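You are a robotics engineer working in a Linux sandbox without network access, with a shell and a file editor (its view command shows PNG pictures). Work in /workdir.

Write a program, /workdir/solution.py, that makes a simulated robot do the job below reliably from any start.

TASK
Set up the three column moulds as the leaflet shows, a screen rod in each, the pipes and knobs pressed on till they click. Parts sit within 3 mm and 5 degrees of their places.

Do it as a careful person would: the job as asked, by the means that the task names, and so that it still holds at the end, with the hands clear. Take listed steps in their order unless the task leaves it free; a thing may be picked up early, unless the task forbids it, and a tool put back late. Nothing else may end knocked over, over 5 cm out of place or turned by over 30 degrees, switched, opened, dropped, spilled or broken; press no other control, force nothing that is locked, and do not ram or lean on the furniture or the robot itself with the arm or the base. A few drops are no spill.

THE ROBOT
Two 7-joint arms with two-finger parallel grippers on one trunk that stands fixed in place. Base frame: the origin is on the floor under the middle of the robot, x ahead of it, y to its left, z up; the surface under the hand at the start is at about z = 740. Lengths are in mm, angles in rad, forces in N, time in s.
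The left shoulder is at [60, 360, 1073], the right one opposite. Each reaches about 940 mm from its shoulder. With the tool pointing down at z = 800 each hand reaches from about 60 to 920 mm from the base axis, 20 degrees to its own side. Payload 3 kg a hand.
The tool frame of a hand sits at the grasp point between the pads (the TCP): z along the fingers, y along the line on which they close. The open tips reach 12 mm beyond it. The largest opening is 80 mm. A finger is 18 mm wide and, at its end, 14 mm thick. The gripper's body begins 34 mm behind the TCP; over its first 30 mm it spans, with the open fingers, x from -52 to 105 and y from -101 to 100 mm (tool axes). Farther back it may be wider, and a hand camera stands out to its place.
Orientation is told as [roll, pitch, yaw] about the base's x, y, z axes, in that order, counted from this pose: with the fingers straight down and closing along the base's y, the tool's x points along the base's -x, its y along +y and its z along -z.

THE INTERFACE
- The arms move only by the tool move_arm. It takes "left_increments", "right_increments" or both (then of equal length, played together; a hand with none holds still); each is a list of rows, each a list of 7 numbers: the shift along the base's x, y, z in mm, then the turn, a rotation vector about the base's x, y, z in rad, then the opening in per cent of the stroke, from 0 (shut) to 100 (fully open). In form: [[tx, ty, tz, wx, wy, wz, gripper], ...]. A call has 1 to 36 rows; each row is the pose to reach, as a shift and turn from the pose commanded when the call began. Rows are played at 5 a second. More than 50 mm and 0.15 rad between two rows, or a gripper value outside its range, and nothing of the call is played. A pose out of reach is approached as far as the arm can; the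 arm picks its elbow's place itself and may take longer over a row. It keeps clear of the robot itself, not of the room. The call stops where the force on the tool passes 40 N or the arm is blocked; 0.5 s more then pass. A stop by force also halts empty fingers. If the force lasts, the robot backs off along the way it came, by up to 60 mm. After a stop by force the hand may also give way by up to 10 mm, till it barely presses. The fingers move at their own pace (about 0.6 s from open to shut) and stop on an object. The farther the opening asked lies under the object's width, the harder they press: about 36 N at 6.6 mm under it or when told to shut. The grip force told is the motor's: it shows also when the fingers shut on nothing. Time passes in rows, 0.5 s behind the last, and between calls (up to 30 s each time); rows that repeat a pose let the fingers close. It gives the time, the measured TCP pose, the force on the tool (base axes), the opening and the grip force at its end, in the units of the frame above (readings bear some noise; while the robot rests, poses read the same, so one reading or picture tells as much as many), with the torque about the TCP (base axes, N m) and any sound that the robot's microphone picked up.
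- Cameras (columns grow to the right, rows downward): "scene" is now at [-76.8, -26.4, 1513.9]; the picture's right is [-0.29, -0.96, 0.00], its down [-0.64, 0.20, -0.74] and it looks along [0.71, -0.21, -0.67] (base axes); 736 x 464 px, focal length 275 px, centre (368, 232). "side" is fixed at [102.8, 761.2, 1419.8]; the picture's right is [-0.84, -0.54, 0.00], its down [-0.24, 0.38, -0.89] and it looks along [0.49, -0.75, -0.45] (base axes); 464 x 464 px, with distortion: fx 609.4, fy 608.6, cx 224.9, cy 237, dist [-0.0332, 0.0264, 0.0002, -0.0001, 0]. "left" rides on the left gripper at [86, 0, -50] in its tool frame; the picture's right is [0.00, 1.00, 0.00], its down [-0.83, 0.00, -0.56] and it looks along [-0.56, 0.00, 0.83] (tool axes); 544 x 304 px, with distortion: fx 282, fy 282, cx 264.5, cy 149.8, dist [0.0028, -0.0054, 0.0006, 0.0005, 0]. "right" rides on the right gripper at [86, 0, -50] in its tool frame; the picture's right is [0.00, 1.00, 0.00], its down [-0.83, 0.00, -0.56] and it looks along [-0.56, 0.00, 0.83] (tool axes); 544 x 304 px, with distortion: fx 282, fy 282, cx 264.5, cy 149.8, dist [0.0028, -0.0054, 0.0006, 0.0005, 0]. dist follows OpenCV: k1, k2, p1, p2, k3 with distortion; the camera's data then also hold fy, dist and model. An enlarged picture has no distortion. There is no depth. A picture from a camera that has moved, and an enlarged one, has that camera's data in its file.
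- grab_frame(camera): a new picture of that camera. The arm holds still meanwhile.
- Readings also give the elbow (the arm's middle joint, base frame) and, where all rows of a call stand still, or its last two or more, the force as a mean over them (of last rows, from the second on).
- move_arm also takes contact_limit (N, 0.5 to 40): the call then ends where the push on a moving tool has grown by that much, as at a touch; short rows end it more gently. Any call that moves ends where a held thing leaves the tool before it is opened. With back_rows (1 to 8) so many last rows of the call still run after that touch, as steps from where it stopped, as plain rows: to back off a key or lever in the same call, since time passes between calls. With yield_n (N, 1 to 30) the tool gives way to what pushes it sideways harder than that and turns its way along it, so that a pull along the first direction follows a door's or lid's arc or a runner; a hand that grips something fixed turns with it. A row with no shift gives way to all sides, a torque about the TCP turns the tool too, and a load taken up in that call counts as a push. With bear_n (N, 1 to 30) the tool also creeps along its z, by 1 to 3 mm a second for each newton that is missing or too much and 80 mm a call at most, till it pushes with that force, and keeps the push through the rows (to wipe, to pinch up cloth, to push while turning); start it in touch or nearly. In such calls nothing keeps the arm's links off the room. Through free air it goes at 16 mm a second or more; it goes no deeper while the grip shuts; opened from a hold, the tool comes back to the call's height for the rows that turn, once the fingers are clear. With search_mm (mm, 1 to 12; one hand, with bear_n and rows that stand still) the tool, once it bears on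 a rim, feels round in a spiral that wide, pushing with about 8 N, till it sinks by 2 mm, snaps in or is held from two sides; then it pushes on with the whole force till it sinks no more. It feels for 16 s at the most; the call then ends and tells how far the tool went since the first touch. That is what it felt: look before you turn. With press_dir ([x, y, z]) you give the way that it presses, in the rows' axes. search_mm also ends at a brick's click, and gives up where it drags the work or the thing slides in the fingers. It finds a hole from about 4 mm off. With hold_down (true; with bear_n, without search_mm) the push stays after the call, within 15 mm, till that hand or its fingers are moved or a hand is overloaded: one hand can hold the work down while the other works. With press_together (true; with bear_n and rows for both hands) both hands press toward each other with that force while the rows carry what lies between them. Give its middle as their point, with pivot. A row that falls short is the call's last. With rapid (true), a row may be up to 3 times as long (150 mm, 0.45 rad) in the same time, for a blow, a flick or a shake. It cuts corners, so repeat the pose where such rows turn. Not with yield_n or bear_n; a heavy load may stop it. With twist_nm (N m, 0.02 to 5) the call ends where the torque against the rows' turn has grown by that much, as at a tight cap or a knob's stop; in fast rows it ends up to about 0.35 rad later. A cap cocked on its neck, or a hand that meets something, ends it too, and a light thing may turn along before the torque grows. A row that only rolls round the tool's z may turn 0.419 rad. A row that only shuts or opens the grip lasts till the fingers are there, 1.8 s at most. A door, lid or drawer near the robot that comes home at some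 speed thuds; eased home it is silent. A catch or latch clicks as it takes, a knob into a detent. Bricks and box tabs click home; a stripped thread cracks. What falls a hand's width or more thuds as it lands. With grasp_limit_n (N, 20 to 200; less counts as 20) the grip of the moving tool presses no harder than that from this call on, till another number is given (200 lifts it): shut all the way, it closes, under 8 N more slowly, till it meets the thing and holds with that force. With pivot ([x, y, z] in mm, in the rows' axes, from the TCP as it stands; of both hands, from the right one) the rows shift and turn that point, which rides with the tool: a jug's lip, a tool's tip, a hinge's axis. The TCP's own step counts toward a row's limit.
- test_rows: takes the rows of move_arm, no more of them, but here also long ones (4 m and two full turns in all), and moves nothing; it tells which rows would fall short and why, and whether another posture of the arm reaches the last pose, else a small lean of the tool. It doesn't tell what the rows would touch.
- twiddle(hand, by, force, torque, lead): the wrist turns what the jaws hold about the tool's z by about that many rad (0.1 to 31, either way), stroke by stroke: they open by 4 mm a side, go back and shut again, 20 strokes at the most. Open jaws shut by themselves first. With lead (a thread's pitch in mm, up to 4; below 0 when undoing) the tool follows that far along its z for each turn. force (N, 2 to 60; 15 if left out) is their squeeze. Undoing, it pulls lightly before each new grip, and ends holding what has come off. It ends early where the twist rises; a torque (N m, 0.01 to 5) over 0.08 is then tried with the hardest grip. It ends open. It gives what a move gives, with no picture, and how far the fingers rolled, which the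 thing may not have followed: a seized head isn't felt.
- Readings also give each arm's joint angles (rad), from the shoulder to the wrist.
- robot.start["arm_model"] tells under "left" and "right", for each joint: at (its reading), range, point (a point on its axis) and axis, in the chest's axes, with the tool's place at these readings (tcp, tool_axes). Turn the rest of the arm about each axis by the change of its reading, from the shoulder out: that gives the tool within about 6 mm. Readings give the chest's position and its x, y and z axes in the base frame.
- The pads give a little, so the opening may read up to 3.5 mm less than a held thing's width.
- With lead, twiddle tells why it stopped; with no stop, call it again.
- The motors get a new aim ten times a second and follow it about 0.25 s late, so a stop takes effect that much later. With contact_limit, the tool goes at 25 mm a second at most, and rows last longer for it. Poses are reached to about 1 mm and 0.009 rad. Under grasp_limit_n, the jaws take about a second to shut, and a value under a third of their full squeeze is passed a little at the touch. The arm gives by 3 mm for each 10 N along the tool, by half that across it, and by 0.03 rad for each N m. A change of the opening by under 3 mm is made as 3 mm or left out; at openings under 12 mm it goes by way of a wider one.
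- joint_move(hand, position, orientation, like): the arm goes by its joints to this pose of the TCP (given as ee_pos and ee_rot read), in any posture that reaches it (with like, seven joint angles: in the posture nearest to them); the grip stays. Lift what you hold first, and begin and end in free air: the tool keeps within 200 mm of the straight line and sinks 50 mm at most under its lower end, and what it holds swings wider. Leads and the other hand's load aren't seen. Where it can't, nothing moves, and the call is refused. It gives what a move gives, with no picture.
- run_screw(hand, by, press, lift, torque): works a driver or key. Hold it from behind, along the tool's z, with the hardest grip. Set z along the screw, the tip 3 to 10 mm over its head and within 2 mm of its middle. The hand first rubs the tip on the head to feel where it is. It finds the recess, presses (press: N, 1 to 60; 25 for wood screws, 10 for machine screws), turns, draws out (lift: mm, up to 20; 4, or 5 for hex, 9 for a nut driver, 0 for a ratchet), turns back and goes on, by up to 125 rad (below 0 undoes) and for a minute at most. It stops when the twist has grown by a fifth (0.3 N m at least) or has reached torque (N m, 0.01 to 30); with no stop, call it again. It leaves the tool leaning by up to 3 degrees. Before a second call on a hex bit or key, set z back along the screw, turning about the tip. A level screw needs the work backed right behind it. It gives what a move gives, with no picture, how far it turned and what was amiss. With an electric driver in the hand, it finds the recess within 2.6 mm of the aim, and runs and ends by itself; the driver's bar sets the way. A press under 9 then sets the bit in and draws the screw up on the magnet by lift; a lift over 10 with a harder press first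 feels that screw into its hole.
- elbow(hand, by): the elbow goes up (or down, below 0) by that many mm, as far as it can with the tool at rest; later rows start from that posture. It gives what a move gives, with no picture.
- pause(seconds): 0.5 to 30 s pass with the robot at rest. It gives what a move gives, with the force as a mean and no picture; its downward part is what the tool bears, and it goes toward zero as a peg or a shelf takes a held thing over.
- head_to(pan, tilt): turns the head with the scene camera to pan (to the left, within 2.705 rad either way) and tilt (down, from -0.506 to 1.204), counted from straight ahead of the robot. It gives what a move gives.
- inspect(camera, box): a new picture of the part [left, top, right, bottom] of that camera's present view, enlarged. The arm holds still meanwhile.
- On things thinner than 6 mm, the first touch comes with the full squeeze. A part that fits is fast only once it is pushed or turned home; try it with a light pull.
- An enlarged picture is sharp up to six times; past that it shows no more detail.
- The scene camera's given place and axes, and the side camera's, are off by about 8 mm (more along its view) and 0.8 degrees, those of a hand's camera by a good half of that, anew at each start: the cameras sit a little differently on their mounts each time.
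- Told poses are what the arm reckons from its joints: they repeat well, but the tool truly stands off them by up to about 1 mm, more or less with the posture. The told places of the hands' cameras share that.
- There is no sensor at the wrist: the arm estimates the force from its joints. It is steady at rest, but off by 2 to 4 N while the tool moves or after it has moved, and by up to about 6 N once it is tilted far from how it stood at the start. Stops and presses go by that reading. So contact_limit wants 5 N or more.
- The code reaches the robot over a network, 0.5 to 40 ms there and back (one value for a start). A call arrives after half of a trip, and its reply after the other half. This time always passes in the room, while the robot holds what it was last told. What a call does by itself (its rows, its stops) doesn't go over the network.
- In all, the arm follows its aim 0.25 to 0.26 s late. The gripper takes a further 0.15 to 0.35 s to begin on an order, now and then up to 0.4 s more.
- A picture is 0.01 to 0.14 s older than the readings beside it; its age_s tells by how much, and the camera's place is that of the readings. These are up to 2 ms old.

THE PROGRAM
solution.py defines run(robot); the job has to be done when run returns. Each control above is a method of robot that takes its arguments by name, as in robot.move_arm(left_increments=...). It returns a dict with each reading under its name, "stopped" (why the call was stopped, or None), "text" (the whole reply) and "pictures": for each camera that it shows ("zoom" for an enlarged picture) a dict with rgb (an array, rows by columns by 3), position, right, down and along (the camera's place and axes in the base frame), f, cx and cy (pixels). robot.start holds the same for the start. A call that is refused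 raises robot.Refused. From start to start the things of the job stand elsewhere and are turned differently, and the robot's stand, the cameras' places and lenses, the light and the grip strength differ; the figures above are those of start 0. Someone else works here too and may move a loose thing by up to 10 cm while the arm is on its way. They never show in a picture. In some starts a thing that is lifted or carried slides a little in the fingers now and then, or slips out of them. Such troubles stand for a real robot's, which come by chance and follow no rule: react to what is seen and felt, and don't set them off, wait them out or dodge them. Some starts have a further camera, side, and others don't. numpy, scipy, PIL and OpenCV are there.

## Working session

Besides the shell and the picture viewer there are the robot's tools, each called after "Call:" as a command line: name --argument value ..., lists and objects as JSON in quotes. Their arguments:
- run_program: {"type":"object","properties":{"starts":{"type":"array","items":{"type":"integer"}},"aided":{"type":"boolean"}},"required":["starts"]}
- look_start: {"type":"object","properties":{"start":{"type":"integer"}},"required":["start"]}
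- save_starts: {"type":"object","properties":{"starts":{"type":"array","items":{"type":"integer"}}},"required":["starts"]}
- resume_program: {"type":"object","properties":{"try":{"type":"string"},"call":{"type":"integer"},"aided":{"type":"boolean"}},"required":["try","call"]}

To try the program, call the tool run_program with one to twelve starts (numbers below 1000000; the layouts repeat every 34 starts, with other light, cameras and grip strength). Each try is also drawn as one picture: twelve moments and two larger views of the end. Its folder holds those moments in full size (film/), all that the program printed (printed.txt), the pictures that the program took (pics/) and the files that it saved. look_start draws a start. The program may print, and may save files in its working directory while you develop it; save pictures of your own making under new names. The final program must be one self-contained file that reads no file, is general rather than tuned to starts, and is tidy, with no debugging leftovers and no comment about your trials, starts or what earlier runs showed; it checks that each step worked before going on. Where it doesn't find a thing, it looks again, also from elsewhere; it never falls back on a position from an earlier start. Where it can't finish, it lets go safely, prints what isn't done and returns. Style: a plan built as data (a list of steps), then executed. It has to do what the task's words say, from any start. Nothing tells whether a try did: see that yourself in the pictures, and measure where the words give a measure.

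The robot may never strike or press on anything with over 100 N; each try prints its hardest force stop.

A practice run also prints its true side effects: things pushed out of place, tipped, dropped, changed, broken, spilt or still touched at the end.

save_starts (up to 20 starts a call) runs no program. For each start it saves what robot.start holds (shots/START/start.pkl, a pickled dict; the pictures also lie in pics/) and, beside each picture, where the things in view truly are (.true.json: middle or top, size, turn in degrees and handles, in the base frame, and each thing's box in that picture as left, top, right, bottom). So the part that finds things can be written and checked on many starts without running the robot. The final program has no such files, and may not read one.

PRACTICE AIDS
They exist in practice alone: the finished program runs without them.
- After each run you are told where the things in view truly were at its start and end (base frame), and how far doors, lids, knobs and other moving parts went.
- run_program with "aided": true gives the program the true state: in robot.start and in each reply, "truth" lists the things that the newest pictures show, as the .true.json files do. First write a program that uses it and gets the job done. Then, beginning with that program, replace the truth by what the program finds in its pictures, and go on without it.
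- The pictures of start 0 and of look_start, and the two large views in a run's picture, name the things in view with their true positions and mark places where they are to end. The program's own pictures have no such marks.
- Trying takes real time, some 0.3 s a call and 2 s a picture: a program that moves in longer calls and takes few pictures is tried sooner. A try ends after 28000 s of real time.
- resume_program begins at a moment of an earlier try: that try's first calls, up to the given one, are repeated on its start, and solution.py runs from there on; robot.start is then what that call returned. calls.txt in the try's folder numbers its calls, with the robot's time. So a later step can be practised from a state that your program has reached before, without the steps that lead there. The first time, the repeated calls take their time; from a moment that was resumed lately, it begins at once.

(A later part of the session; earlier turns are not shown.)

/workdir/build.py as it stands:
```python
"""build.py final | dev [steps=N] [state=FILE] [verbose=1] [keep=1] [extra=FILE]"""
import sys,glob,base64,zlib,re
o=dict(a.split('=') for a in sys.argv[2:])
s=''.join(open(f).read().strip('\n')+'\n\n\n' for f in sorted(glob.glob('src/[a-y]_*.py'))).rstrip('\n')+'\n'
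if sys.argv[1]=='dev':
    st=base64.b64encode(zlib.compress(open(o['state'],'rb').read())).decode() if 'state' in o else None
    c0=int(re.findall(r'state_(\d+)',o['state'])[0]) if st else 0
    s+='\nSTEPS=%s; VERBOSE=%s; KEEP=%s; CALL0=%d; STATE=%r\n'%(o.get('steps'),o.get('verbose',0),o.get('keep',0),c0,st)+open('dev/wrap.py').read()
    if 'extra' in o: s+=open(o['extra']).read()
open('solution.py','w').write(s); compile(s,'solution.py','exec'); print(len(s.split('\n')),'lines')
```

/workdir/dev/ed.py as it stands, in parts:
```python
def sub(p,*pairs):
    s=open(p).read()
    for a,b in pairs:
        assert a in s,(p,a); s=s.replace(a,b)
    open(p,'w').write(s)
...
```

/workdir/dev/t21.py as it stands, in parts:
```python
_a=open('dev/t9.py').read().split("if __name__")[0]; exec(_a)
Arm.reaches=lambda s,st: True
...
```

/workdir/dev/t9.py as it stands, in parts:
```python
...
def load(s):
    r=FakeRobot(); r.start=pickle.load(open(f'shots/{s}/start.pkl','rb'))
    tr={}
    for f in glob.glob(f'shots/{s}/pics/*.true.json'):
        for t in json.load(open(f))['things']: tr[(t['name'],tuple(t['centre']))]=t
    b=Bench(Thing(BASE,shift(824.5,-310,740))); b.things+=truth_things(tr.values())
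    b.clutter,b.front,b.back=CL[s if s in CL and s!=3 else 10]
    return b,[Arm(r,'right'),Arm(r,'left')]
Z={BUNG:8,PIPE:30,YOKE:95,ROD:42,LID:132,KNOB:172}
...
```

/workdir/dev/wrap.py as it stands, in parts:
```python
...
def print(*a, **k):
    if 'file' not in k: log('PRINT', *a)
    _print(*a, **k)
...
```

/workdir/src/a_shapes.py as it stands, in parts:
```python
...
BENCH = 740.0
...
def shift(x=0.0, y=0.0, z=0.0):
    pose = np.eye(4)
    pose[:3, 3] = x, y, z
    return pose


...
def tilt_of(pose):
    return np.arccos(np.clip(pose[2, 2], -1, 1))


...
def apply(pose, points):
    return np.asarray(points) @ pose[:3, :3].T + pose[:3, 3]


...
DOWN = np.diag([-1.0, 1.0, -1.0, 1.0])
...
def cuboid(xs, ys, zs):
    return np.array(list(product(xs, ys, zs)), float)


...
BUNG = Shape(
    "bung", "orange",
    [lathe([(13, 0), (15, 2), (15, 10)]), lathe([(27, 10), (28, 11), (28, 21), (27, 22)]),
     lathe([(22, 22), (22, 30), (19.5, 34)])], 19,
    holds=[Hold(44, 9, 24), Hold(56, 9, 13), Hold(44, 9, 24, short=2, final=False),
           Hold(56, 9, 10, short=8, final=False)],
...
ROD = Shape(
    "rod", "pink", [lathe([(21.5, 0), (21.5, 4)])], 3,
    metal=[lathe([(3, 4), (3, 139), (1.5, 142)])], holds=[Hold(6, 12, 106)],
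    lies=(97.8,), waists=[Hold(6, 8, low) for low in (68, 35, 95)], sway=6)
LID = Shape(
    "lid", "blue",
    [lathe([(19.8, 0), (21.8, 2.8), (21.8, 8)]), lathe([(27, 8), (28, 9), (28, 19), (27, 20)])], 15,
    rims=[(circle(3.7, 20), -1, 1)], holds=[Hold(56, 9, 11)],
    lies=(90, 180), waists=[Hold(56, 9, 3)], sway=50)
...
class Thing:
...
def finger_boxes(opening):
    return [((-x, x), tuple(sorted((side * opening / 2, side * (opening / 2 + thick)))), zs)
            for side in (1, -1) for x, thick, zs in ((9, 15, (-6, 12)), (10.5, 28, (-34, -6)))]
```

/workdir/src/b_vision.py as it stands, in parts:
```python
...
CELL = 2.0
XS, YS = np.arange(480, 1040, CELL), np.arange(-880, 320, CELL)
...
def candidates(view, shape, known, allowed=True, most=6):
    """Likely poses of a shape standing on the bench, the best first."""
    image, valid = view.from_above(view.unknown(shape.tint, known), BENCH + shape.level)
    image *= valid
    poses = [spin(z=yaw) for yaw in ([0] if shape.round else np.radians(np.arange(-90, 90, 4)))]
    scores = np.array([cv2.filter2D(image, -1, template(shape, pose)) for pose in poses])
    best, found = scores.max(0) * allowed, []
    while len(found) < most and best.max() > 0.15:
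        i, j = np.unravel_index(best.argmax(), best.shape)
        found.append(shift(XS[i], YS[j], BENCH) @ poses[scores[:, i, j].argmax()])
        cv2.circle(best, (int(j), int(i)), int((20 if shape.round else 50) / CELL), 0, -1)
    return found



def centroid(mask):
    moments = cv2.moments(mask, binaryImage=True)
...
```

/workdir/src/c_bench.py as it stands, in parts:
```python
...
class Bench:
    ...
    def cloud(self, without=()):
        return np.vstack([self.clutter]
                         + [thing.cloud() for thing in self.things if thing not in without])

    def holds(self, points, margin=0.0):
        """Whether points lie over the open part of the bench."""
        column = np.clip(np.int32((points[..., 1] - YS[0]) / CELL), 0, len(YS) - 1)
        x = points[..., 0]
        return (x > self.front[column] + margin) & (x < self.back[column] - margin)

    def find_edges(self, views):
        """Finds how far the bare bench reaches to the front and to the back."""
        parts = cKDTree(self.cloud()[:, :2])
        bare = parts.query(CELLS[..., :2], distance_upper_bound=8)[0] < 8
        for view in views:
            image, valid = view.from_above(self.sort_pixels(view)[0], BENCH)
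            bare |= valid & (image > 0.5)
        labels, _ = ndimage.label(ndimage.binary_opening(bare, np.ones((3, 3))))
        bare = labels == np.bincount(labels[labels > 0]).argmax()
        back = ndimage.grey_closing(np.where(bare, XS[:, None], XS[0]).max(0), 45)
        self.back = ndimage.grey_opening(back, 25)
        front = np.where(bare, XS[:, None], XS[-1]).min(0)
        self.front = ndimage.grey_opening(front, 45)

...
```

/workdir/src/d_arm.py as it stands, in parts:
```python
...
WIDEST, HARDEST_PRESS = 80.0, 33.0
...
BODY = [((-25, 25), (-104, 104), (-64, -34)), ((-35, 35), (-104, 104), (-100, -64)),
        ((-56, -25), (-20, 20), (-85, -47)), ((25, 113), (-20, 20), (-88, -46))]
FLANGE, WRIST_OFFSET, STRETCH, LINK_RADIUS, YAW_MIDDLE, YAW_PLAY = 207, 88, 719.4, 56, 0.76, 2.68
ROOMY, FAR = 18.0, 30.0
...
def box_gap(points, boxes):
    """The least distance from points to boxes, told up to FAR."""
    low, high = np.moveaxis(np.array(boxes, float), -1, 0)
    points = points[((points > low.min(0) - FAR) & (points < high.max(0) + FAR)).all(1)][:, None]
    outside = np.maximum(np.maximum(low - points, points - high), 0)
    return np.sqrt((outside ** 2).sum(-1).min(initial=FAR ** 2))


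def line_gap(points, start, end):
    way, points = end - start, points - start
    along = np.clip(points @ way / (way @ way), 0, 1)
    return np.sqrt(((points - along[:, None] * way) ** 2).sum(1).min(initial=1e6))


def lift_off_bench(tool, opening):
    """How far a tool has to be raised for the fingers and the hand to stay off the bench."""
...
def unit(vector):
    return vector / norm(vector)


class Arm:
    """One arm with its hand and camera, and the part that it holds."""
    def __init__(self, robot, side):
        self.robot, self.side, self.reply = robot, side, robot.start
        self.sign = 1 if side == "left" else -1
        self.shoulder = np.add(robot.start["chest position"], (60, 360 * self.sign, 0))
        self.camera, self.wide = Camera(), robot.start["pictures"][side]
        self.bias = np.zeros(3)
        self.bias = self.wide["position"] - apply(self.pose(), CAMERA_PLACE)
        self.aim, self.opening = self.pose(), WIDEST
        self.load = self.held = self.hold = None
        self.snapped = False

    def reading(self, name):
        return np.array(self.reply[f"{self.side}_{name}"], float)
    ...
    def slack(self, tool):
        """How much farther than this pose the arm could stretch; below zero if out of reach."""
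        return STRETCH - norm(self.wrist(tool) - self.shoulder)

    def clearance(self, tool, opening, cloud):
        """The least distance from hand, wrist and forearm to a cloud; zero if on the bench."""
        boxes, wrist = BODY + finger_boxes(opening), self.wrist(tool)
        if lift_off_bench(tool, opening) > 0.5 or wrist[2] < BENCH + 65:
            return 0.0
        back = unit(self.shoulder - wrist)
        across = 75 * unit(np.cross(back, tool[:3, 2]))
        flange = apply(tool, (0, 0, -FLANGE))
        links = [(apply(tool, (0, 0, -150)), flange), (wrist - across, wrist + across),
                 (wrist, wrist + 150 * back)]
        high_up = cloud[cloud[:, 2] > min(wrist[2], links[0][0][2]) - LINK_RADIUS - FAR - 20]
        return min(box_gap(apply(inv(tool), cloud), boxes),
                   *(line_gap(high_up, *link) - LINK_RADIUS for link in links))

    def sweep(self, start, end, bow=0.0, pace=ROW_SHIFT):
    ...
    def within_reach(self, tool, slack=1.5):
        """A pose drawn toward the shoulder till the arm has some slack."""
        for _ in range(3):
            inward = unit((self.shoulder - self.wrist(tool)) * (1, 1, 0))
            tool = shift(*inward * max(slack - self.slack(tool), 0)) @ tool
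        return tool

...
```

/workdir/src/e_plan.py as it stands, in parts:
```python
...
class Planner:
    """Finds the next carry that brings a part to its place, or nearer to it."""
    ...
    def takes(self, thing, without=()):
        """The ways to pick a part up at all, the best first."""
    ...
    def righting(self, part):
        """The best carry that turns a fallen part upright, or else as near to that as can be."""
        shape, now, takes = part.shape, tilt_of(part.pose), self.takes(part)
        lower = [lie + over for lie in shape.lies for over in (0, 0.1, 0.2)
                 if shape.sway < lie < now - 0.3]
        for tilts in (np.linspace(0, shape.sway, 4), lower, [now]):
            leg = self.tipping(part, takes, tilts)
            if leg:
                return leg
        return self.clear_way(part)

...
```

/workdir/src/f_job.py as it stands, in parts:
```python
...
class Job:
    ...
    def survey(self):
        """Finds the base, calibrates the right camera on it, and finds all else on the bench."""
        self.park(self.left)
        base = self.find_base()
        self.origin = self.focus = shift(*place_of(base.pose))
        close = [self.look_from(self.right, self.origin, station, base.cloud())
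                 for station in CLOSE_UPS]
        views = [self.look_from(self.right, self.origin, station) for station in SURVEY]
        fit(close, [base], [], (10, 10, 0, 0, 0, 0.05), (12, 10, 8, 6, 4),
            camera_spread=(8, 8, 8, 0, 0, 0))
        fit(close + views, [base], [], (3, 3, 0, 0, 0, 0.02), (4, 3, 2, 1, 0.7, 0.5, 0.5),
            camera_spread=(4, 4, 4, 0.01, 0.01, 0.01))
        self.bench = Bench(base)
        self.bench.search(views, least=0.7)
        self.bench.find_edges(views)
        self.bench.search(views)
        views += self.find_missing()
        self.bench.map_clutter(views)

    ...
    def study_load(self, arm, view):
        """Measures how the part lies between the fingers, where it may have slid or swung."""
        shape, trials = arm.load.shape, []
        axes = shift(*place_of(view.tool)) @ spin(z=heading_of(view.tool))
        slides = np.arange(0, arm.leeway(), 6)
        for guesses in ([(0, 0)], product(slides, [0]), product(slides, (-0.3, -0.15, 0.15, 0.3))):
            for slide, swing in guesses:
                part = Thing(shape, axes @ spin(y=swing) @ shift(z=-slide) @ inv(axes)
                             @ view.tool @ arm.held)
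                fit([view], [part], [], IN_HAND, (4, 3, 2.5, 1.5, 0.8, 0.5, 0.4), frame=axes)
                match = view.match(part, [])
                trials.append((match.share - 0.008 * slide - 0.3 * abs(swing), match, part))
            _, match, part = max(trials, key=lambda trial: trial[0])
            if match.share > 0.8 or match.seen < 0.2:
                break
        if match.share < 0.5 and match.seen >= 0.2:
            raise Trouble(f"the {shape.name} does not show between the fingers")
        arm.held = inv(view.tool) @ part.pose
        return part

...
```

```bash
cd /workdir; cp -r src src_019; cat > /tmp/e1.py <<'E'
exec(open('dev/ed.py').read())
sub('src/d_arm.py',
("""FLANGE, WRIST_OFFSET""", """HAND = np.vstack([cuboid(*box) for box in BODY + finger_boxes(WIDEST)])
FLANGE, WRIST_OFFSET"""),
("""        self.snapped = False

    def reading""", """        self.snapped, self.wall = False, YS[0]

    def reading"""),
("""    def clearance(self, tool, opening, cloud):
        \"\"\"The least distance from hand, wrist and forearm to a cloud; zero if on the bench.\"\"\"
        boxes, wrist = BODY + finger_boxes(opening), self.wrist(tool)
        if lift_off_bench(tool, opening) > 0.5 or wrist[2] < BENCH + 65:
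            return 0.0
        back = unit(self.shoulder - wrist)
        across = 75 * unit(np.cross(back, tool[:3, 2]))
        flange = apply(tool, (0, 0, -FLANGE))
        links = [(apply(tool, (0, 0, -150)), flange), (wrist - across, wrist + across),
                 (wrist, wrist + 150 * back)]
        high_up = cloud[cloud[:, 2] > min(wrist[2], links[0][0][2]) - LINK_RADIUS - FAR - 20]
        return min(box_gap(apply(inv(tool), cloud), boxes),
                   *(line_gap(high_up, *link) - LINK_RADIUS for link in links))
""", """    def links(self, tool):
        \"\"\"The ends of the hand's neck, of the wrist's axle and of the forearm's last stretch.\"\"\"
        wrist = self.wrist(tool)
        back = unit(self.shoulder - wrist)
        across = 75 * unit(np.cross(back, tool[:3, 2]))
        return np.array([apply(tool, [(0, 0, -150), (0, 0, -FLANGE)]),
                         (wrist - across, wrist + across), (wrist, wrist + 150 * back)])

    def wall_gap(self, tool):
        \"\"\"How far the hand, its load and the wrist are from the wall at the bench's right end.\"\"\"
        points = np.vstack([HAND, apply(self.held, self.load.shape.corners)]) if self.load else HAND
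        return min(apply(tool, points)[:, 1].min(),
                   self.links(tool)[..., 1].min() - LINK_RADIUS) - self.wall

    def clearance(self, tool, opening, cloud):
        \"\"\"The least distance from hand, wrist and forearm to a cloud; zero if on the bench.\"\"\"
        links = self.links(tool)
        if lift_off_bench(tool, opening) > 0.5 or self.wrist(tool)[2] < BENCH + 65:
            return 0.0
        high_up = cloud[cloud[:, 2] > links[..., 2].min() - LINK_RADIUS - FAR]
        return min(box_gap(apply(inv(tool), cloud), BODY + finger_boxes(opening)),
                   *(line_gap(high_up, *link) - LINK_RADIUS for link in links), self.wall_gap(tool))
"""),
("""        \"\"\"A pose drawn toward the shoulder till the arm has some slack.\"\"\"
        for _ in range(3):
""", """        \"\"\"A pose drawn off the wall, and toward the shoulder till the arm has some slack.\"\"\"
        for _ in range(3):
            tool = shift(y=max(ROOMY + 2 - self.wall_gap(tool), 0)) @ tool
"""))
sub('src/c_bench.py',
("""    def find_edges(self, views):""", """    def right_end(self):
        return YS[np.argmax(self.back > XS[0])] - 2 * CELL

    def find_edges(self, views):"""))
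sub('src/f_job.py',
("""        self.bench.find_edges(views)
""", """        self.bench.find_edges(views)
        self.right.wall = self.bench.right_end()
"""))
sub('src/e_plan.py', ("for over in (0, 0.1, 0.2)", "for over in (0, 0.08)"))
sub('dev/t9.py', ("return b,[Arm(r,'right'),Arm(r,'left')]", "A=[Arm(r,'right'),Arm(r,'left')]; A[0].wall=b.right_end(); return b,A"))
E
python /tmp/e1.py; head -5 dev/t1.py; (time python dev/t9.py 0 1 2 3 4 5 6 7 8 9) 2>&1 | cut -c1-330 > /tmp/a.txt & (time python dev/t9.py 10 11 12 13 14 15 16 17 18 19) 2>&1 | cut -c1-330 > /tmp/b.txt; wait; cat /tmp/a.txt /tmp/b.txt
```

```text
import sys,pickle,time,glob; sys.path.insert(0,'dev')
from mont import mont
for _f in sorted(glob.glob('src/[a-y]_*.py')): exec(compile(open(_f).read(),_f,'exec'))
np.set_printoptions(precision=2,suppress=True,linewidth=160)
def T(q):
0 19s  |bung 10/21,7 27/10,14 [l bung>[768 -40]]38/11,13 18/6,10 |pipe 0/29,28 0/30,28 10/27,28 |yoke 0/4,4 |rod 0/30,8 0/30,8 0/30,8 |lid 18/30,9 18/30,9 18/30,9 |knob 0/27,18 0/29,18 0/30,18
1 14s  |bung 18/21,11 10/21,14 [r pipe>[ 672 -544]]18/30,28 [l bung>[624 -40]]38/9,13s 18/30,11 |pipe 0/30,28 0/28,28 0/29,28 |yoke [r yoke>[ 672 -184]]0/30,30 0/25,4 |rod 0/30,8 0/30,8 0/23,8 |lid 18/30,9 18/30,9 18/30,9 |knob 0/28,18 0/30,18 0/30,18
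2 12s  |bung 18/26,8 18/9,14 [r pipe>[648 -64]]0/30,30 27/8,13 |pipe 0/30,27 0/30,24 10/16,28 |yoke [r yoke>[ 624 -112]]10/20,30 0/30,4 |rod 0/30,8 0/30,8 0/23,8 |lid 18/27,9 18/30,9 18/30,9 |knob 0/29,18 0/30,18 0/30,18
3 12s  |bung 10/11,7 0/8,14 [l bung>[ 624 -280]]34/14,30 18/30,11 |pipe 0/30,28 0/29,28 10/21,28 |yoke [r yoke>[ 696 -112]]10/21,30 0/30,4 |rod 0/30,8 0/30,8 0/30,8 |lid 18/29,9 18/30,9 18/30,9 |knob 0/30,18 0/30,18 0/30,18
4 12s  |bung 10/10,5 0/9,14 [l bung>[624   8]]34/7,10s 10/16,7 |pipe 0/30,28 0/29,28 10/29,28 |yoke [r yoke>[ 672 -184]]0/30,30 0/25,4 |rod 0/30,8 0/30,8 0/30,8 |lid 18/30,9 18/30,9 27/29,11 |knob 0/30,18 0/30,18 0/30,18
5 13s  |bung 18/12,11 0/10,14 [r pipe>[672 -16]]0/28,30 27/8,14 |pipe 0/30,28 0/30,28 10/30,26 |yoke [r yoke>[ 672 -112]]0/30,26 0/30,4 |rod 0/30,8 0/28,8 10/28,8 |lid 18/30,9 18/30,9 18/30,9 |knob 0/30,18 0/29,18 0/30,18
6 27s  |bung 27/15,14 [l bung>[624   8]]10/20,10 10/11,14 [r pipe>[624   8]]0/30,30 [r pipe>[ 720 -616]]18/28,30 34/3,13 |pipe 0/30,28 0/30,28 0/30,28 |yoke [r yoke>[ 672 -160]]0/30,30 0/28,4 |rod 0/30,8 0/30,8 0/26,8 |lid 18/30,9 18/30,9 18/30,9 |knob 0/30,18 0/30,18 0/30,18
7 25s  |bung 18/30,11 10/3,14 [r bung>[624 -64]]38/3,30 18/26,11 |pipe 0/30,28 0/30,28 0/30,28 |yoke [r yoke>[ 672 -136]]10/17,30 0/30,4 |rod 0/30,8 0/30,8 0/30,8 |lid 18/30,9 18/30,9 27/30,11 |knob 0/30,18 0/27,18 0/30,18
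8 14s  |bung 34/13,14 0/6,14 [r bung>[624 -40]]18/7,22s 27/28,14 |pipe 0/30,28 0/30,28 10/23,30 |yoke [r yoke>[ 672 -232]]0/30,30 0/24,4 |rod 0/30,8 0/30,8 0/30,8 |lid 18/30,9 18/30,9 18/28,9 |knob 0/30,18 0/29,18 0/30,18
9 21s  |bung 34/7,11 0/3,14 [l bung>[ 624 -160]]18/12,11 18/25,11 |pipe 0/30,28 0/29,28 0/30,28 |yoke [r yoke>[ 672 -328]]0/26,26 0/26,4 |rod 0/30,8 0/30,8 0/30,8 |lid 18/30,9 18/30,9 18/30,9 |knob 0/30,18 0/28,18 0/30,18

real	2m50.815s
user	2m50.089s
sys	0m0.043s
10 15s  |bung 10/20,7 10/7,14 [r pipe>[ 744 -616]]27/30,30 [l bung>[624 -16]]34/8,12 18/15,11 |pipe 0/30,28 0/30,28 0/30,28 |yoke [r yoke>[ 672 -160]]0/25,30 0/29,4 |rod 0/30,8 0/29,8 0/30,8 |lid 18/30,9 18/30,9 18/30,9 |knob 0/30,18 0/28,18 0/30,18
11 12s  |bung 10/22,7 0/26,14 [l bung>[816 -40]]34/24,13s 18/17,11 |pipe 0/30,28 0/30,28 18/24,30 |yoke [r yoke>[ 696 -160]]0/18,30 0/27,4 |rod 0/30,8 0/30,8 0/24,8 |lid 18/30,9 18/30,9 18/30,9 |knob 0/30,18 0/29,18 0/30,18
12 13s  |bung 10/30,7 10/7,14 [r pipe>[624   8]]10/30,27 34/5,11 |pipe 0/30,28 0/27,28 0/30,28 |yoke [r yoke>[ 672 -304]]0/28,30 0/24,4 |rod 0/30,8 0/25,8 0/29,8 |lid 18/30,9 18/30,9 18/30,9 |knob 0/29,18 0/27,18 0/30,18
13 12s  |bung 10/29,7 10/20,14 34/5,14 |pipe 0/30,28 0/30,28 0/27,28 |yoke [r yoke>[ 672 -232]]0/30,30 0/12,4 |rod 0/30,8 0/30,8 0/27,8 |lid 18/30,9 18/30,9 18/28,9 |knob 0/30,18 0/29,18 0/30,18
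14 11s  |bung 18/21,11 0/20,14 [l bung>[624 -16]]34/19,21 18/30,11 |pipe 0/30,28 0/30,28 10/26,28 |yoke [r yoke>[ 672 -280]]0/30,30 0/22,4 |rod 0/30,8 0/30,8 0/23,8 |lid 18/30,9 18/30,9 18/30,9 |knob 0/30,18 0/30,18 0/30,18
15 12s  |bung 18/30,11 0/21,14 [l bung>[624 -40]]18/16,21 18/28,11 |pipe 0/30,28 0/30,28 18/30,23 |yoke [r yoke>[ 672 -112]]18/22,30 0/30,4 |rod 0/30,8 0/30,8 0/28,8 |lid 18/30,9 18/30,9 18/30,9 |knob 0/30,18 0/27,18 0/30,18
16 13s  |bung 10/9,7 0/9,14 [r pipe>[ 648 -232]]0/30,30 [l bung>[840 -16]]38/18,9 27/20,14 |pipe 0/30,28 0/30,28 0/30,28 |yoke [r yoke>[ 672 -136]]10/17,30 0/30,4 |rod 0/30,8 0/30,8 10/30,8 |lid 18/30,9 18/30,9 18/30,9 |knob 0/30,18 0/30,18 0/30,18
17 14s  |bung 10/30,7 0/8,14 [l bung>[624 -16]]10/5,24 10/28,7 |pipe 0/30,28 0/28,28 0/26,28 |yoke [r yoke>[ 672 -280]]0/30,30 0/22,4 |rod 0/30,8 0/30,8 10/28,8 |lid 18/29,9 18/30,9 27/30,11 |knob 0/29,18 0/30,18 0/30,18
18 8s  |bung 18/25,11 0/15,14 10/22,7 |pipe 0/30,28 0/30,28 18/17,30 |yoke [r yoke>[ 672 -112]]10/20,30 0/30,4 |rod 0/30,8 0/30,8 18/30,8 |lid 18/30,9 18/30,9 18/30,9 |knob 0/30,18 0/27,18 0/30,18
19 15s  |bung 18/29,11 0/10,14 [r pipe>[624 -64]]0/30,28 [l bung>[816 -16]]27/16,12s 18/24,11 |pipe 0/28,28 0/28,28 0/30,28 |yoke [r yoke>[ 672 -136]]0/30,30 0/28,4 |rod 0/30,8 0/28,8 0/28,8 |lid 18/30,9 18/30,9 18/30,9 |knob 0/27,18 0/28,18 0/30,18

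real	2m6.683s
user	2m5.887s
sys	0m0.079s
```

```bash
cd /workdir; grep -n "^KEY" runs/019_start12/solution.py; (grep "^KEY" runs/019_start12/solution.py; cat dev/x_fall.py) > /tmp/x.py; python build.py dev steps=6 extra=/tmp/x.py; (python dev/t21.py 5 0 2 4 6 8 10 12 14 16 18 > /tmp/t21.txt 2>&1; python dev/t20.py 5 1 3 5 7 9 11 13 15 > /tmp/t20.txt 2>&1) > /dev/null 2>&1 &
```

```text
1841:KEY = 611
1890 lines
```

Call:
run_program --starts '[12]' --aided true

```text
start 12: the program ran to its end; ended at 29 s after 23 calls; force stops 0; side effects: none; picture: runs/020_start12/film.png
truly, at the start (base frame, mm): foot bung middle [618.0, -22.0, 757.0], turned -80.0 degrees; flower screen rod middle [608.0, -476.0, 811.0], turned -97.0 degrees; guide lid middle [651.0, -609.0, 750.0], turned -110.0 degrees; foot bung middle [757.0, 13.0, 757.0], turned -87.0 degrees; flower screen rod middle [759.0, -531.0, 811.0], turned -75.0 degrees; guide lid middle [745.0, -634.0, 750.0], turned -79.0 degrees; foot bung middle [836.0, 17.0, 757.0], turned -100.0 degrees; flower screen rod middle [826.0, -532.0, 811.0], turned -98.0 degrees; guide lid middle [834.0, -654.0, 750.0], turned -81.0 degrees; pipe yoke middle [726.0, -325.0, 745.0], turned -101.0 degrees; mould pipe middle [602.0, -158.0, 795.0], turned 23.0 degrees; pull knob middle [596.0, -229.0, 751.0], turned 8.0 degrees; mould pipe middle [704.0, -82.0, 795.0], turned 29.0 degrees; pull knob middle [593.0, -422.0, 751.0], turned 1.0 degrees; mould pipe middle [813.0, -71.0, 795.0], turned 11.0 degrees; pull knob middle [605.0, -349.0, 751.0], turned -24.0 degrees
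truly, at the end (base frame, mm): foot bung middle [618.0, -22.0, 757.0], turned -80.0 degrees; flower screen rod middle [608.0, -476.0, 811.0], turned -97.0 degrees; guide lid middle [651.0, -609.0, 750.0], turned -110.0 degrees; foot bung middle [757.0, 13.0, 757.0], turned -87.0 degrees; flower screen rod middle [759.0, -531.0, 811.0], turned -75.0 degrees; guide lid middle [745.0, -634.0, 750.0], turned -79.0 degrees; foot bung middle [836.0, 17.0, 757.0], turned -100.0 degrees; flower screen rod middle [826.0, -532.0, 811.0], turned -98.0 degrees; guide lid middle [834.0, -654.0, 750.0], turned -81.0 degrees; pipe yoke middle [726.0, -325.0, 745.0], turned -101.0 degrees; mould pipe middle [602.0, -158.0, 795.0], turned 23.0 degrees; pull knob middle [596.0, -229.0, 751.0], turned 8.0 degrees; mould pipe middle [704.0, -82.0, 795.0], turned 29.0 degrees; pull knob middle [593.0, -422.0, 751.0], turned 1.0 degrees; mould pipe middle [813.0, -71.0, 795.0], turned 11.0 degrees; pull knob middle [605.0, -349.0, 751.0], turned -24.0 degrees
Traceback (most recent call last):
  File "solution.py", line 1853, in run
    try: _run(spy)
         ~~~~^^^^^
  File "solution.py", line 1664, in run
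    job.perform(step)
    ~~~~~~~~~~~^^^^^^
  File "solution.py", line 1851, in <lambda>
    f = _Job.perform; _Job.perform = lambda s, st: f(s, st) if PLAN.index(st) < STEPS else None
                                                   ~^^^^^^^
  File "solution.py", line 1883, in scenario
    D.scen = SCEN[int(min(t.pose[0, 3] for t in s.bench.loose(BUNG)) > KEY)]
             ^^^^
NameError: name 'SCEN' is not defined

END placed 0 real 58 s cpu 9
```

```bash
cd /workdir; sed -n '1841,1846p' runs/019_start12/solution.py | cut -c1-400; (sed -n '1841,$p' runs/019_start12/solution.py) > /tmp/x.py; head -5 /tmp/x.py; python build.py dev steps=6 extra=/tmp/x.py
```

```text
KEY = 611
SCEN = [{0: (112, 3, -0.6), 7: (40, 60, -0.17), 10: (112, 3, -0.6)}, {0: (40, 3, -0.3), 1: (88, 3, -0.6), 3: (40, 60, -0.17), 8: (30, 20, 0.17), 13: (80, 6, 0)}]

def topple(job, shape, tilt, height, lean):
    bench = job.bench; P = Planner(bench, job.arms); arm = job.right; hold = shape.holds[0]
    best = None
KEY = 611
SCEN = [{0: (112, 3, -0.6), 7: (40, 60, -0.17), 10: (112, 3, -0.6)}, {0: (40, 3, -0.3), 1: (88, 3, -0.6), 3: (40, 60, -0.17), 8: (30, 20, 0.17), 13: (80, 6, 0)}]

def topple(job, shape, tilt, height, lean):
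    bench = job.bench; P = Planner(bench, job.arms); arm = job.right; hold = shape.holds[0]
1891 lines
```

Call:
run_program --starts '[12]' --aided true

```text
start 12: the program ran to its end; ended at 484 s after 297 calls; force stops 0; side effects: none; picture: runs/021_start12/film.png
truly, at the start (base frame, mm): foot bung middle [618.0, -22.0, 757.0], turned -80.0 degrees; flower screen rod middle [608.0, -476.0, 811.0], turned -97.0 degrees; guide lid middle [651.0, -609.0, 750.0], turned -110.0 degrees; foot bung middle [757.0, 13.0, 757.0], turned -87.0 degrees; flower screen rod middle [759.0, -531.0, 811.0], turned -75.0 degrees; guide lid middle [745.0, -634.0, 750.0], turned -79.0 degrees; foot bung middle [836.0, 17.0, 757.0], turned -100.0 degrees; flower screen rod middle [826.0, -532.0, 811.0], turned -98.0 degrees; guide lid middle [834.0, -654.0, 750.0], turned -81.0 degrees; pipe yoke middle [726.0, -325.0, 745.0], turned -101.0 degrees; mould pipe middle [602.0, -158.0, 795.0], turned 23.0 degrees; pull knob middle [596.0, -229.0, 751.0], turned 8.0 degrees; mould pipe middle [704.0, -82.0, 795.0], turned 29.0 degrees; pull knob middle [593.0, -422.0, 751.0], turned 1.0 degrees; mould pipe middle [813.0, -71.0, 795.0], turned 11.0 degrees; pull knob middle [605.0, -349.0, 751.0], turned -24.0 degrees
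truly, at the end (base frame, mm): foot bung middle [825.0, -231.0, 765.0], turned -168.0 degrees; flower screen rod middle [608.0, -476.0, 811.0], turned -97.0 degrees; guide lid middle [651.0, -609.0, 750.0], turned -110.0 degrees; foot bung middle [825.0, -390.0, 765.0], turned -143.0 degrees; flower screen rod middle [759.0, -531.0, 811.0], turned -75.0 degrees; guide lid middle [745.0, -634.0, 750.0], turned -79.0 degrees; foot bung middle [824.0, -310.0, 765.0], turned -151.0 degrees; flower screen rod middle [826.0, -532.0, 811.0], turned -98.0 degrees; guide lid middle [834.0, -654.0, 750.0], turned -81.0 degrees; pipe yoke middle [726.0, -325.0, 745.0], turned -101.0 degrees; mould pipe middle [825.0, -390.0, 825.0], turned -13.0 degrees; pull knob middle [596.0, -229.0, 751.0], turned 8.0 degrees; mould pipe middle [824.0, -310.0, 825.0], turned 58.0 degrees; pull knob middle [593.0, -422.0, 751.0], turned 1.0 degrees; mould pipe middle [825.0, -231.0, 825.0], turned 15.0 degrees; pull knob middle [605.0, -349.0, 751.0], turned -24.0 degrees
Trying again, as a part is not where it was.
Not done: the yoke at +0 mm along the base.
Not done: the rod at +80 mm along the base.
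Not done: the rod at +0 mm along the base.
Not done: the rod at -80 mm along the base.
Not done: the lid at +80 mm along the base.
Not done: the lid at +0 mm along the base.
Not done: the lid at -80 mm along the base.
Not done: the knob at +80 mm along the base.
Not done: the knob at +0 mm along the base.
Not done: the knob at -80 mm along the base.
END placed 6 real 892 s cpu 58
```

```bash
cd /workdir; grep -v -E "sight|inhand|lower|let go|held|lined|aim " runs/021_start12/log.txt | cut -c1-220; cat /tmp/t21.txt /tmp/t20.txt
```

```text
  23    31 survey cpu 8 base [ 824.62 -309.27  740.  ] [0. 0. 1.] cam [-2.54  6.13 -2.44] [ 4.  6. -1.] missing []
  23    31 p[ 601.5 -157.5] p[703.4 -81.5] p[813.  -70.5] r[ 759.4 -530.3] r[ 607.4 -475.9] r[ 826.5 -531.8] y[ 725.9 -324.4] b[617.6 -21.6] b[757.8  14. ] b[836.6  17.7] l[ 650.5 -608.9] l[ 833.3 -653.6] l[ 744.4 -634.1
  23    31 == TOPPLE bung (40, 3, -0.3)
  24    31 fetch right bung [617.6  -21.63] lean 0.30 hold 44 0.0 [ 688.27 -152.27] cost 4
  35    60 == STEP 0 bung 80.0
  35    60    missing ['bung']
  37    62    suspects bung ['[ 689.12 -151.15  757.  ] 0 (0.93 0.86)'] cpu 1
  43    69    identify bung True [ 690.04 -151.16  757.  ] tilt 0 head 0 rate 0.90 3 true[690.0, -152.0, 757.0] tilt 0 d=[0.04 0.84 0.  ] cpu 3
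  43    69    still missing [] after 1 views
  43    69 fetch right bung [ 690.04 -151.16] lean 0.32 hold 44 0.0 final cost 52
  60    98    seat [ 0.75 -0.84  0.36] [ 2.  0. -0.] 0.99 1.00 true[826.0, -230.0, 765.0] tilt 0 d=[-0.69 -0.14  0.36]
  60    98 == TOPPLE bung (88, 3, -0.6)
  66    98 fetch right bung [757.66  12.82] lean 0.00 hold 44 0.0 [ 683.73 -723.73] cost 42
  78   127 == STEP 1 bung 0.0
  78   127    missing ['bung']
  80   133    suspects bung ['[ 651.17 -683.83  757.  ] 0 (1.00 0.98)'] cpu 1
  86   141    identify bung True [ 649.56 -682.76  757.  ] tilt 180 head -0 rate 0.96 3 true[650.0, -683.0, 757.0] tilt 180 d=[-0.44  0.24  0.  ] cpu 2
  86   141    still missing [] after 1 views
  86   141       tilted foot bung [650.0, -683.0, 757.0] 180
  86   141 fetch right pipe [812.68 -69.8 ] lean 0.17 hold 50 0.0 [600.  32.] cost 153
  99   169 fetch right bung [836.2   18.73] lean 0.60 hold 44 0.0 final cost 97
 116   195    seat [ 0.09 -0.28  0.05] [1. 1. 0.] 0.15 1.00 true[825.0, -310.0, 765.0] tilt 0 d=[-0.27  0.43  0.05]
 116   195 == STEP 2 bung -80.0
 117   195    righting bung 180 bung to tilt 123 lift 0.0 lean 14 > 43 cpu 2
 117   195 fetch right bung [ 649.56 -682.76] lean 2.90 hold 56 0.0 [ 636.35 -680.87] cost 89
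 138   237    identify bung True [ 621.16 -682.08  765.66] tilt 123 head -140 rate 0.88 3 true[622.0, -682.0, 766.0] tilt 123 d=[-0.84 -0.08 -0.34] cpu 2
 139   237    righting bung 123 bung to tilt 50 lift 1.8 lean 23 > 59 cpu 1
 139   237 fetch right bung [ 632.14 -672.99] lean 1.90 hold 56 0.0 [ 596.63 -699.42] cost 109
 159   277    identify bung True [ 596.41 -697.5   757.  ] tilt 0 head 0 rate 0.90 3 true[597.0, -698.0, 757.0] tilt 0 d=[-0.59  0.5   0.  ] cpu 3
 159   277 fetch right bung [ 596.41 -697.5 ] lean 0.32 hold 44 0.0 final cost 30
 163   286 PRINT Trying again, as a part is not where it was.
 163   286    missing ['bung']
 165   289    suspects bung ['[ 664.55 -722.97  757.  ] 0 (1.00 0.98)'] cpu 1
 171   298    identify bung True [ 663.96 -722.75  757.  ] tilt 0 head 0 rate 0.88 3 true[665.0, -723.0, 757.0] tilt 0 d=[-1.04  0.25  0.  ] cpu 3
 171   298    still missing [] after 1 views
 171   298 fetch right bung [ 663.96 -722.75] lean 0.32 hold 44 0.0 final cost 32
 189   328    seat [ 0.33  0.43 -0.04] [ 1. -0. -0.] 0.99 0.99 true[825.0, -390.0, 765.0] tilt 0 d=[ 0.    1.14 -0.04]
 189   328 == TOPPLE pipe (40, 60, -0.17)
 190   328 fetch right pipe [ 602.31 -157.47] lean 0.17 hold 50 0.0 [816.   -28.65] cost 0
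 201   351 == STEP 3 pipe 80.0
 201   351    missing ['pipe']
 203   355    suspects pipe ['[817.66 -92.68 765.  ] 90 (1.00 1.00)'] cpu 0
 209   361    identify pipe True [817.08 -93.31 764.72] tilt 90 head 90 rate 0.76 3 true[818.0, -94.0, 765.0] tilt 90 d=[-0.92  0.69 -0.28] cpu 2
 209   361    still missing [] after 1 views
 209   361       tilted mould pipe [818.0, -94.0, 765.0] 90
 209   361 fetch right pipe [600.67  32.31] lean 0.00 hold 50 0.0 final cost 2
 227   386       !  ['heard: snap']
 228   387    press [14, 20, 23, 4] True F [-0.8  0.9  4.1] foot [0.72 0.53 1.29] tilt 6 w 49.6
 232   391    seat [-0.31 -1.69  0.17] [ 2. -1. -0.] 0.93 0.94 true[825.0, -231.0, 825.0] tilt 0 d=[-0.79 -0.06  0.17]
 232   391 == STEP 4 pipe 0.0
 232   391 fetch right pipe [703.42 -81.89] lean 0.00 hold 50 0.0 final cost 3
 250   413       !  ['heard: snap']
 251   414    press [12, 18, 23, 3] True F [-0.8  0.2  3.2] foot [0.07 0.13 1.14] tilt 5 w 48.8
 255   417    seat [-1.   -1.04  0.48] [ 1. -1.  1.] 0.83 0.89 true[824.0, -310.0, 825.0] tilt 0 d=[-0.43 -0.4   0.48]
 255   417 == STEP 5 pipe -80.0
 256   417    righting pipe 90 pipe to tilt 3 lift 0.0 lean 29 > 66 cpu 1
 256   417 fetch right pipe [ 816.99 -148.48] lean 1.21 hold 50 0.0 [765.78 -65.28] cost 90
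 275   451    identify pipe True [766.88 -64.73 794.33] tilt 0 head -85 rate 0.90 3 true[767.0, -65.0, 795.0] tilt 180 d=[-0.12  0.27 -0.67] cpu 3
 275   451 fetch right pipe [766.87 -64.59] lean 0.00 hold 50 0.0 final cost 4
 291   476       !  ['heard: snap']
 292   477    press [13, 19, 5] True F [ 0.  -1.   4.7] foot [ 1.38 -0.74  0.83] tilt 5 w 49.0
 296   481    seat [-0.17  0.32  0.51] [-1. -3.  1.] 0.93 0.95 true[825.0, -390.0, 825.0] tilt 180 d=[-0.65  1.12  0.51]
 297   484 PRINT Not done: the yoke at +0 mm along the base.
 297   484 PRINT Not done: the rod at +80 mm along the base.
 297   484 PRINT Not done: the rod at +0 mm along the base.
 297   484 PRINT Not done: the rod at -80 mm along the base.
 297   484 PRINT Not done: the lid at +80 mm along the base.
 297   484 PRINT Not done: the lid at +0 mm along the base.
 297   484 PRINT Not done: the lid at -80 mm along the base.
 297   484 PRINT Not done: the knob at +80 mm along the base.
 297   484 PRINT Not done: the knob at +0 mm along the base.
 297   484 PRINT Not done: the knob at -80 mm along the base.
 297   484 PRINT END placed 6 real 892 s cpu 58
0  |b . . (b[870  68]) NONE |p . . (p[794 -81]) . |y (y[ 723 -314]) [yoke] . |r (r[ 631 -548]) . . . |l . . (l[ 794 -659]) . |k . (k[ 677 -177]) . . 21s
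16  |b (b[774 -12]) . . [pipe] [bung] . |p . (p[ 659 -101]) . . |y (y[ 714 -357]) [yoke] . |r . . (r[ 824 -557]) . |l . . (l[ 893 -701]) NONE |k . (k[ 670 -215]) . . 30s
[(('bung', False), 1), (('bung', True), 9), (('knob', True), 10), (('lid', False), 1), (('lid', True), 9), (('pipe', True), 10), (('rod', True), 10), (('yoke', True), 10)]
1 bung 180 [831  22] h115  . . NONE 6s
1 pipe 90 [853 -87] h18  . . NONE 2s
3 knob 90 [ 724 -208] h-105  . . NONE 2s
7 bung 180 [869 -23] h78  . . [pipe] [pipe] [pipe] r>90@[720 -64] r>0@[696 -64] . 32s
9 bung 90 [867  43] h17  . . NONE 13s
[(('bung', False), 2), (('bung', True), 6), (('knob', False), 1), (('knob', True), 7), (('lid', True), 8), (('pipe', False), 1), (('pipe', True), 7), (('rod', True), 8)]
```

```bash
cd /workdir; cat > dev/t22.py <<'E'
_a=open('dev/t9.py').read().split("if __name__")[0]; exec(_a)
Arm.reaches=lambda s,st: True
sh=SH_=dict(lid=LID,rod=ROD,bung=BUNG)[sys.argv[1]]
b,arms=load(16); P=Planner(b,arms)
b.things=[b.base]
c=b.clutter
for wall in (arms[0].wall,-880):
    arms[0].wall=wall
    if wall==-880: b.clutter=c[c[:,1]>-785]
    print('wall',wall)
    for x in range(940,780,-20):
        row=''
        for y in range(-520,-761,-20):
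            t=Thing(sh,shift(x,y,BENCH)); b.things=[b.base,t]
            if not b.holds(t.cloud(),0).all(): row+='   .'; continue
            k=P.takes(t)
            row+=' %3s'%('-' if not k else '%.0f'%np.degrees(tilt_of(k[0].grip@DOWN)))
        print(x,row)
E
python dev/t22.py lid; python - <<'E'
import json,glob
import numpy as np
P={}
for s in range(20):
    tr={}
    for f in glob.glob(f'/workdir/shots/{s}/pics/*.true.json'):
        for t in json.load(open(f))['things']: tr[(t['name'],tuple(t['centre']))]=t
    for (n,c) in tr: P.setdefault(n,[]).append(c)
for n,c in P.items(): c=np.array(c); print(n,len(c),c.min(0),c.max(0))
E
```

```text
wall -790.0
940    .   .   .   .   .   .   .   .   .   -   -   -   .
920    .   .   .   .   .   .   .   .   .   -   -   -   .
900    .   .   .   .   .   .   .   .   .   -   -   -   .
880    .   .   .   .   .  27  27  34  38  47   -   -   .
860   10  10  10  18  18  18  27  27  27  42  47   -   .
840   18  10  10  10  10  18  18  18  27  27  42   -   .
820    0   0   0   0  10  10  10  10  18  27  27  27   .
800    0   0   0   0   0   0   0  10  10  18  18  27   .
wall -880
940    .   .   .   .   .   .   .   .   .   -   -   -   .
920    .   .   .   .   .   .   .   .   .   -   -   -   .
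900    .   .   .   .   .   .   .   .   .   -   -   -   .
880    .   .   .   .   .  27  27  34  34  42   -   -   .
860   10  10  10  18  18  18  27  27  27  27  34  38   .
840   18  10  10  10  10  18  18  18  18  27  27  27   .
820    0   0   0   0  10  10  10  10  18  18  18  27   .
800    0   0   0   0   0   0   0  10  10  10  18  18   .
foot bung 60 [603. -31. 757.] [885.  40. 757.]
flower screen rod 60 [ 604. -563.  811.] [ 881. -423.  811.]
guide lid 60 [ 606. -693.  750.] [ 865. -585.  750.]
pipe yoke 20 [ 692. -341.  745.] [ 742. -295.  745.]
mould pipe 60 [ 595. -190.  795.] [882. -63. 795.]
pull knob 60 [ 582. -437.  751.] [ 702. -134.  751.]
```

```bash
cd /workdir; python build.py final; awk 'length>100{print FILENAME": "FNR": "length}' solution.py; python -m pyflakes solution.py 2>&1 | head; python -m pycodestyle --max-line-length=100 solution.py 2>&1 | head; python - <<'E'
import re,ast
s=open('/workdir/solution.py').read()
t=ast.parse(s)
names=set()
for n in ast.walk(t):
    if isinstance(n,(ast.FunctionDef,ast.ClassDef)): names.add(n.name)
    if isinstance(n,ast.Name) and isinstance(n.ctx,ast.Store): names.add(n.id)
    if isinstance(n,ast.Attribute) and isinstance(n.ctx,ast.Store): names.add(n.attr)
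    if isinstance(n,ast.alias): names.add(n.asname or n.name)
    if isinstance(n,ast.arg): names.add(n.arg)
print([n for n in names if len(re.findall(r'\b%s\b'%re.escape(n),s))<2])
print([i+1 for i in range(len(s.split('\n'))-3) if s.split('\n')[i:i+3]==['','','']])
E
```

```text
1671 lines
python3.13: No module named pyflakes
python3.13: No module named pycodestyle
['run']
[520]
```

```bash
cd /workdir; cat > /tmp/e2.py <<'E'
exec(open('dev/ed.py').read())
sub('src/b_vision.py', ("    return found\n\n\n\ndef centroid", "    return found\n\n\ndef centroid"))
sub('src/f_job.py',
("""        for guesses in ([(0, 0)], product(slides, [0]), product(slides, (-0.3, -0.15, 0.15, 0.3))):
            for slide, swing in guesses:""",
"""        for slips in ([(0, 0)], product(slides, [0]), product(slides, (-0.3, -0.15, 0.15, 0.3))):
            for slide, swing in slips:"""))
sub('src/d_arm.py',
("""        self.bias = np.zeros(3)
""", """        # The bias makes the hand's readings agree with the told place of its camera.
        self.bias = np.zeros(3)
"""))
E
python /tmp/e2.py; python build.py dev
```

```text
1856 lines
```

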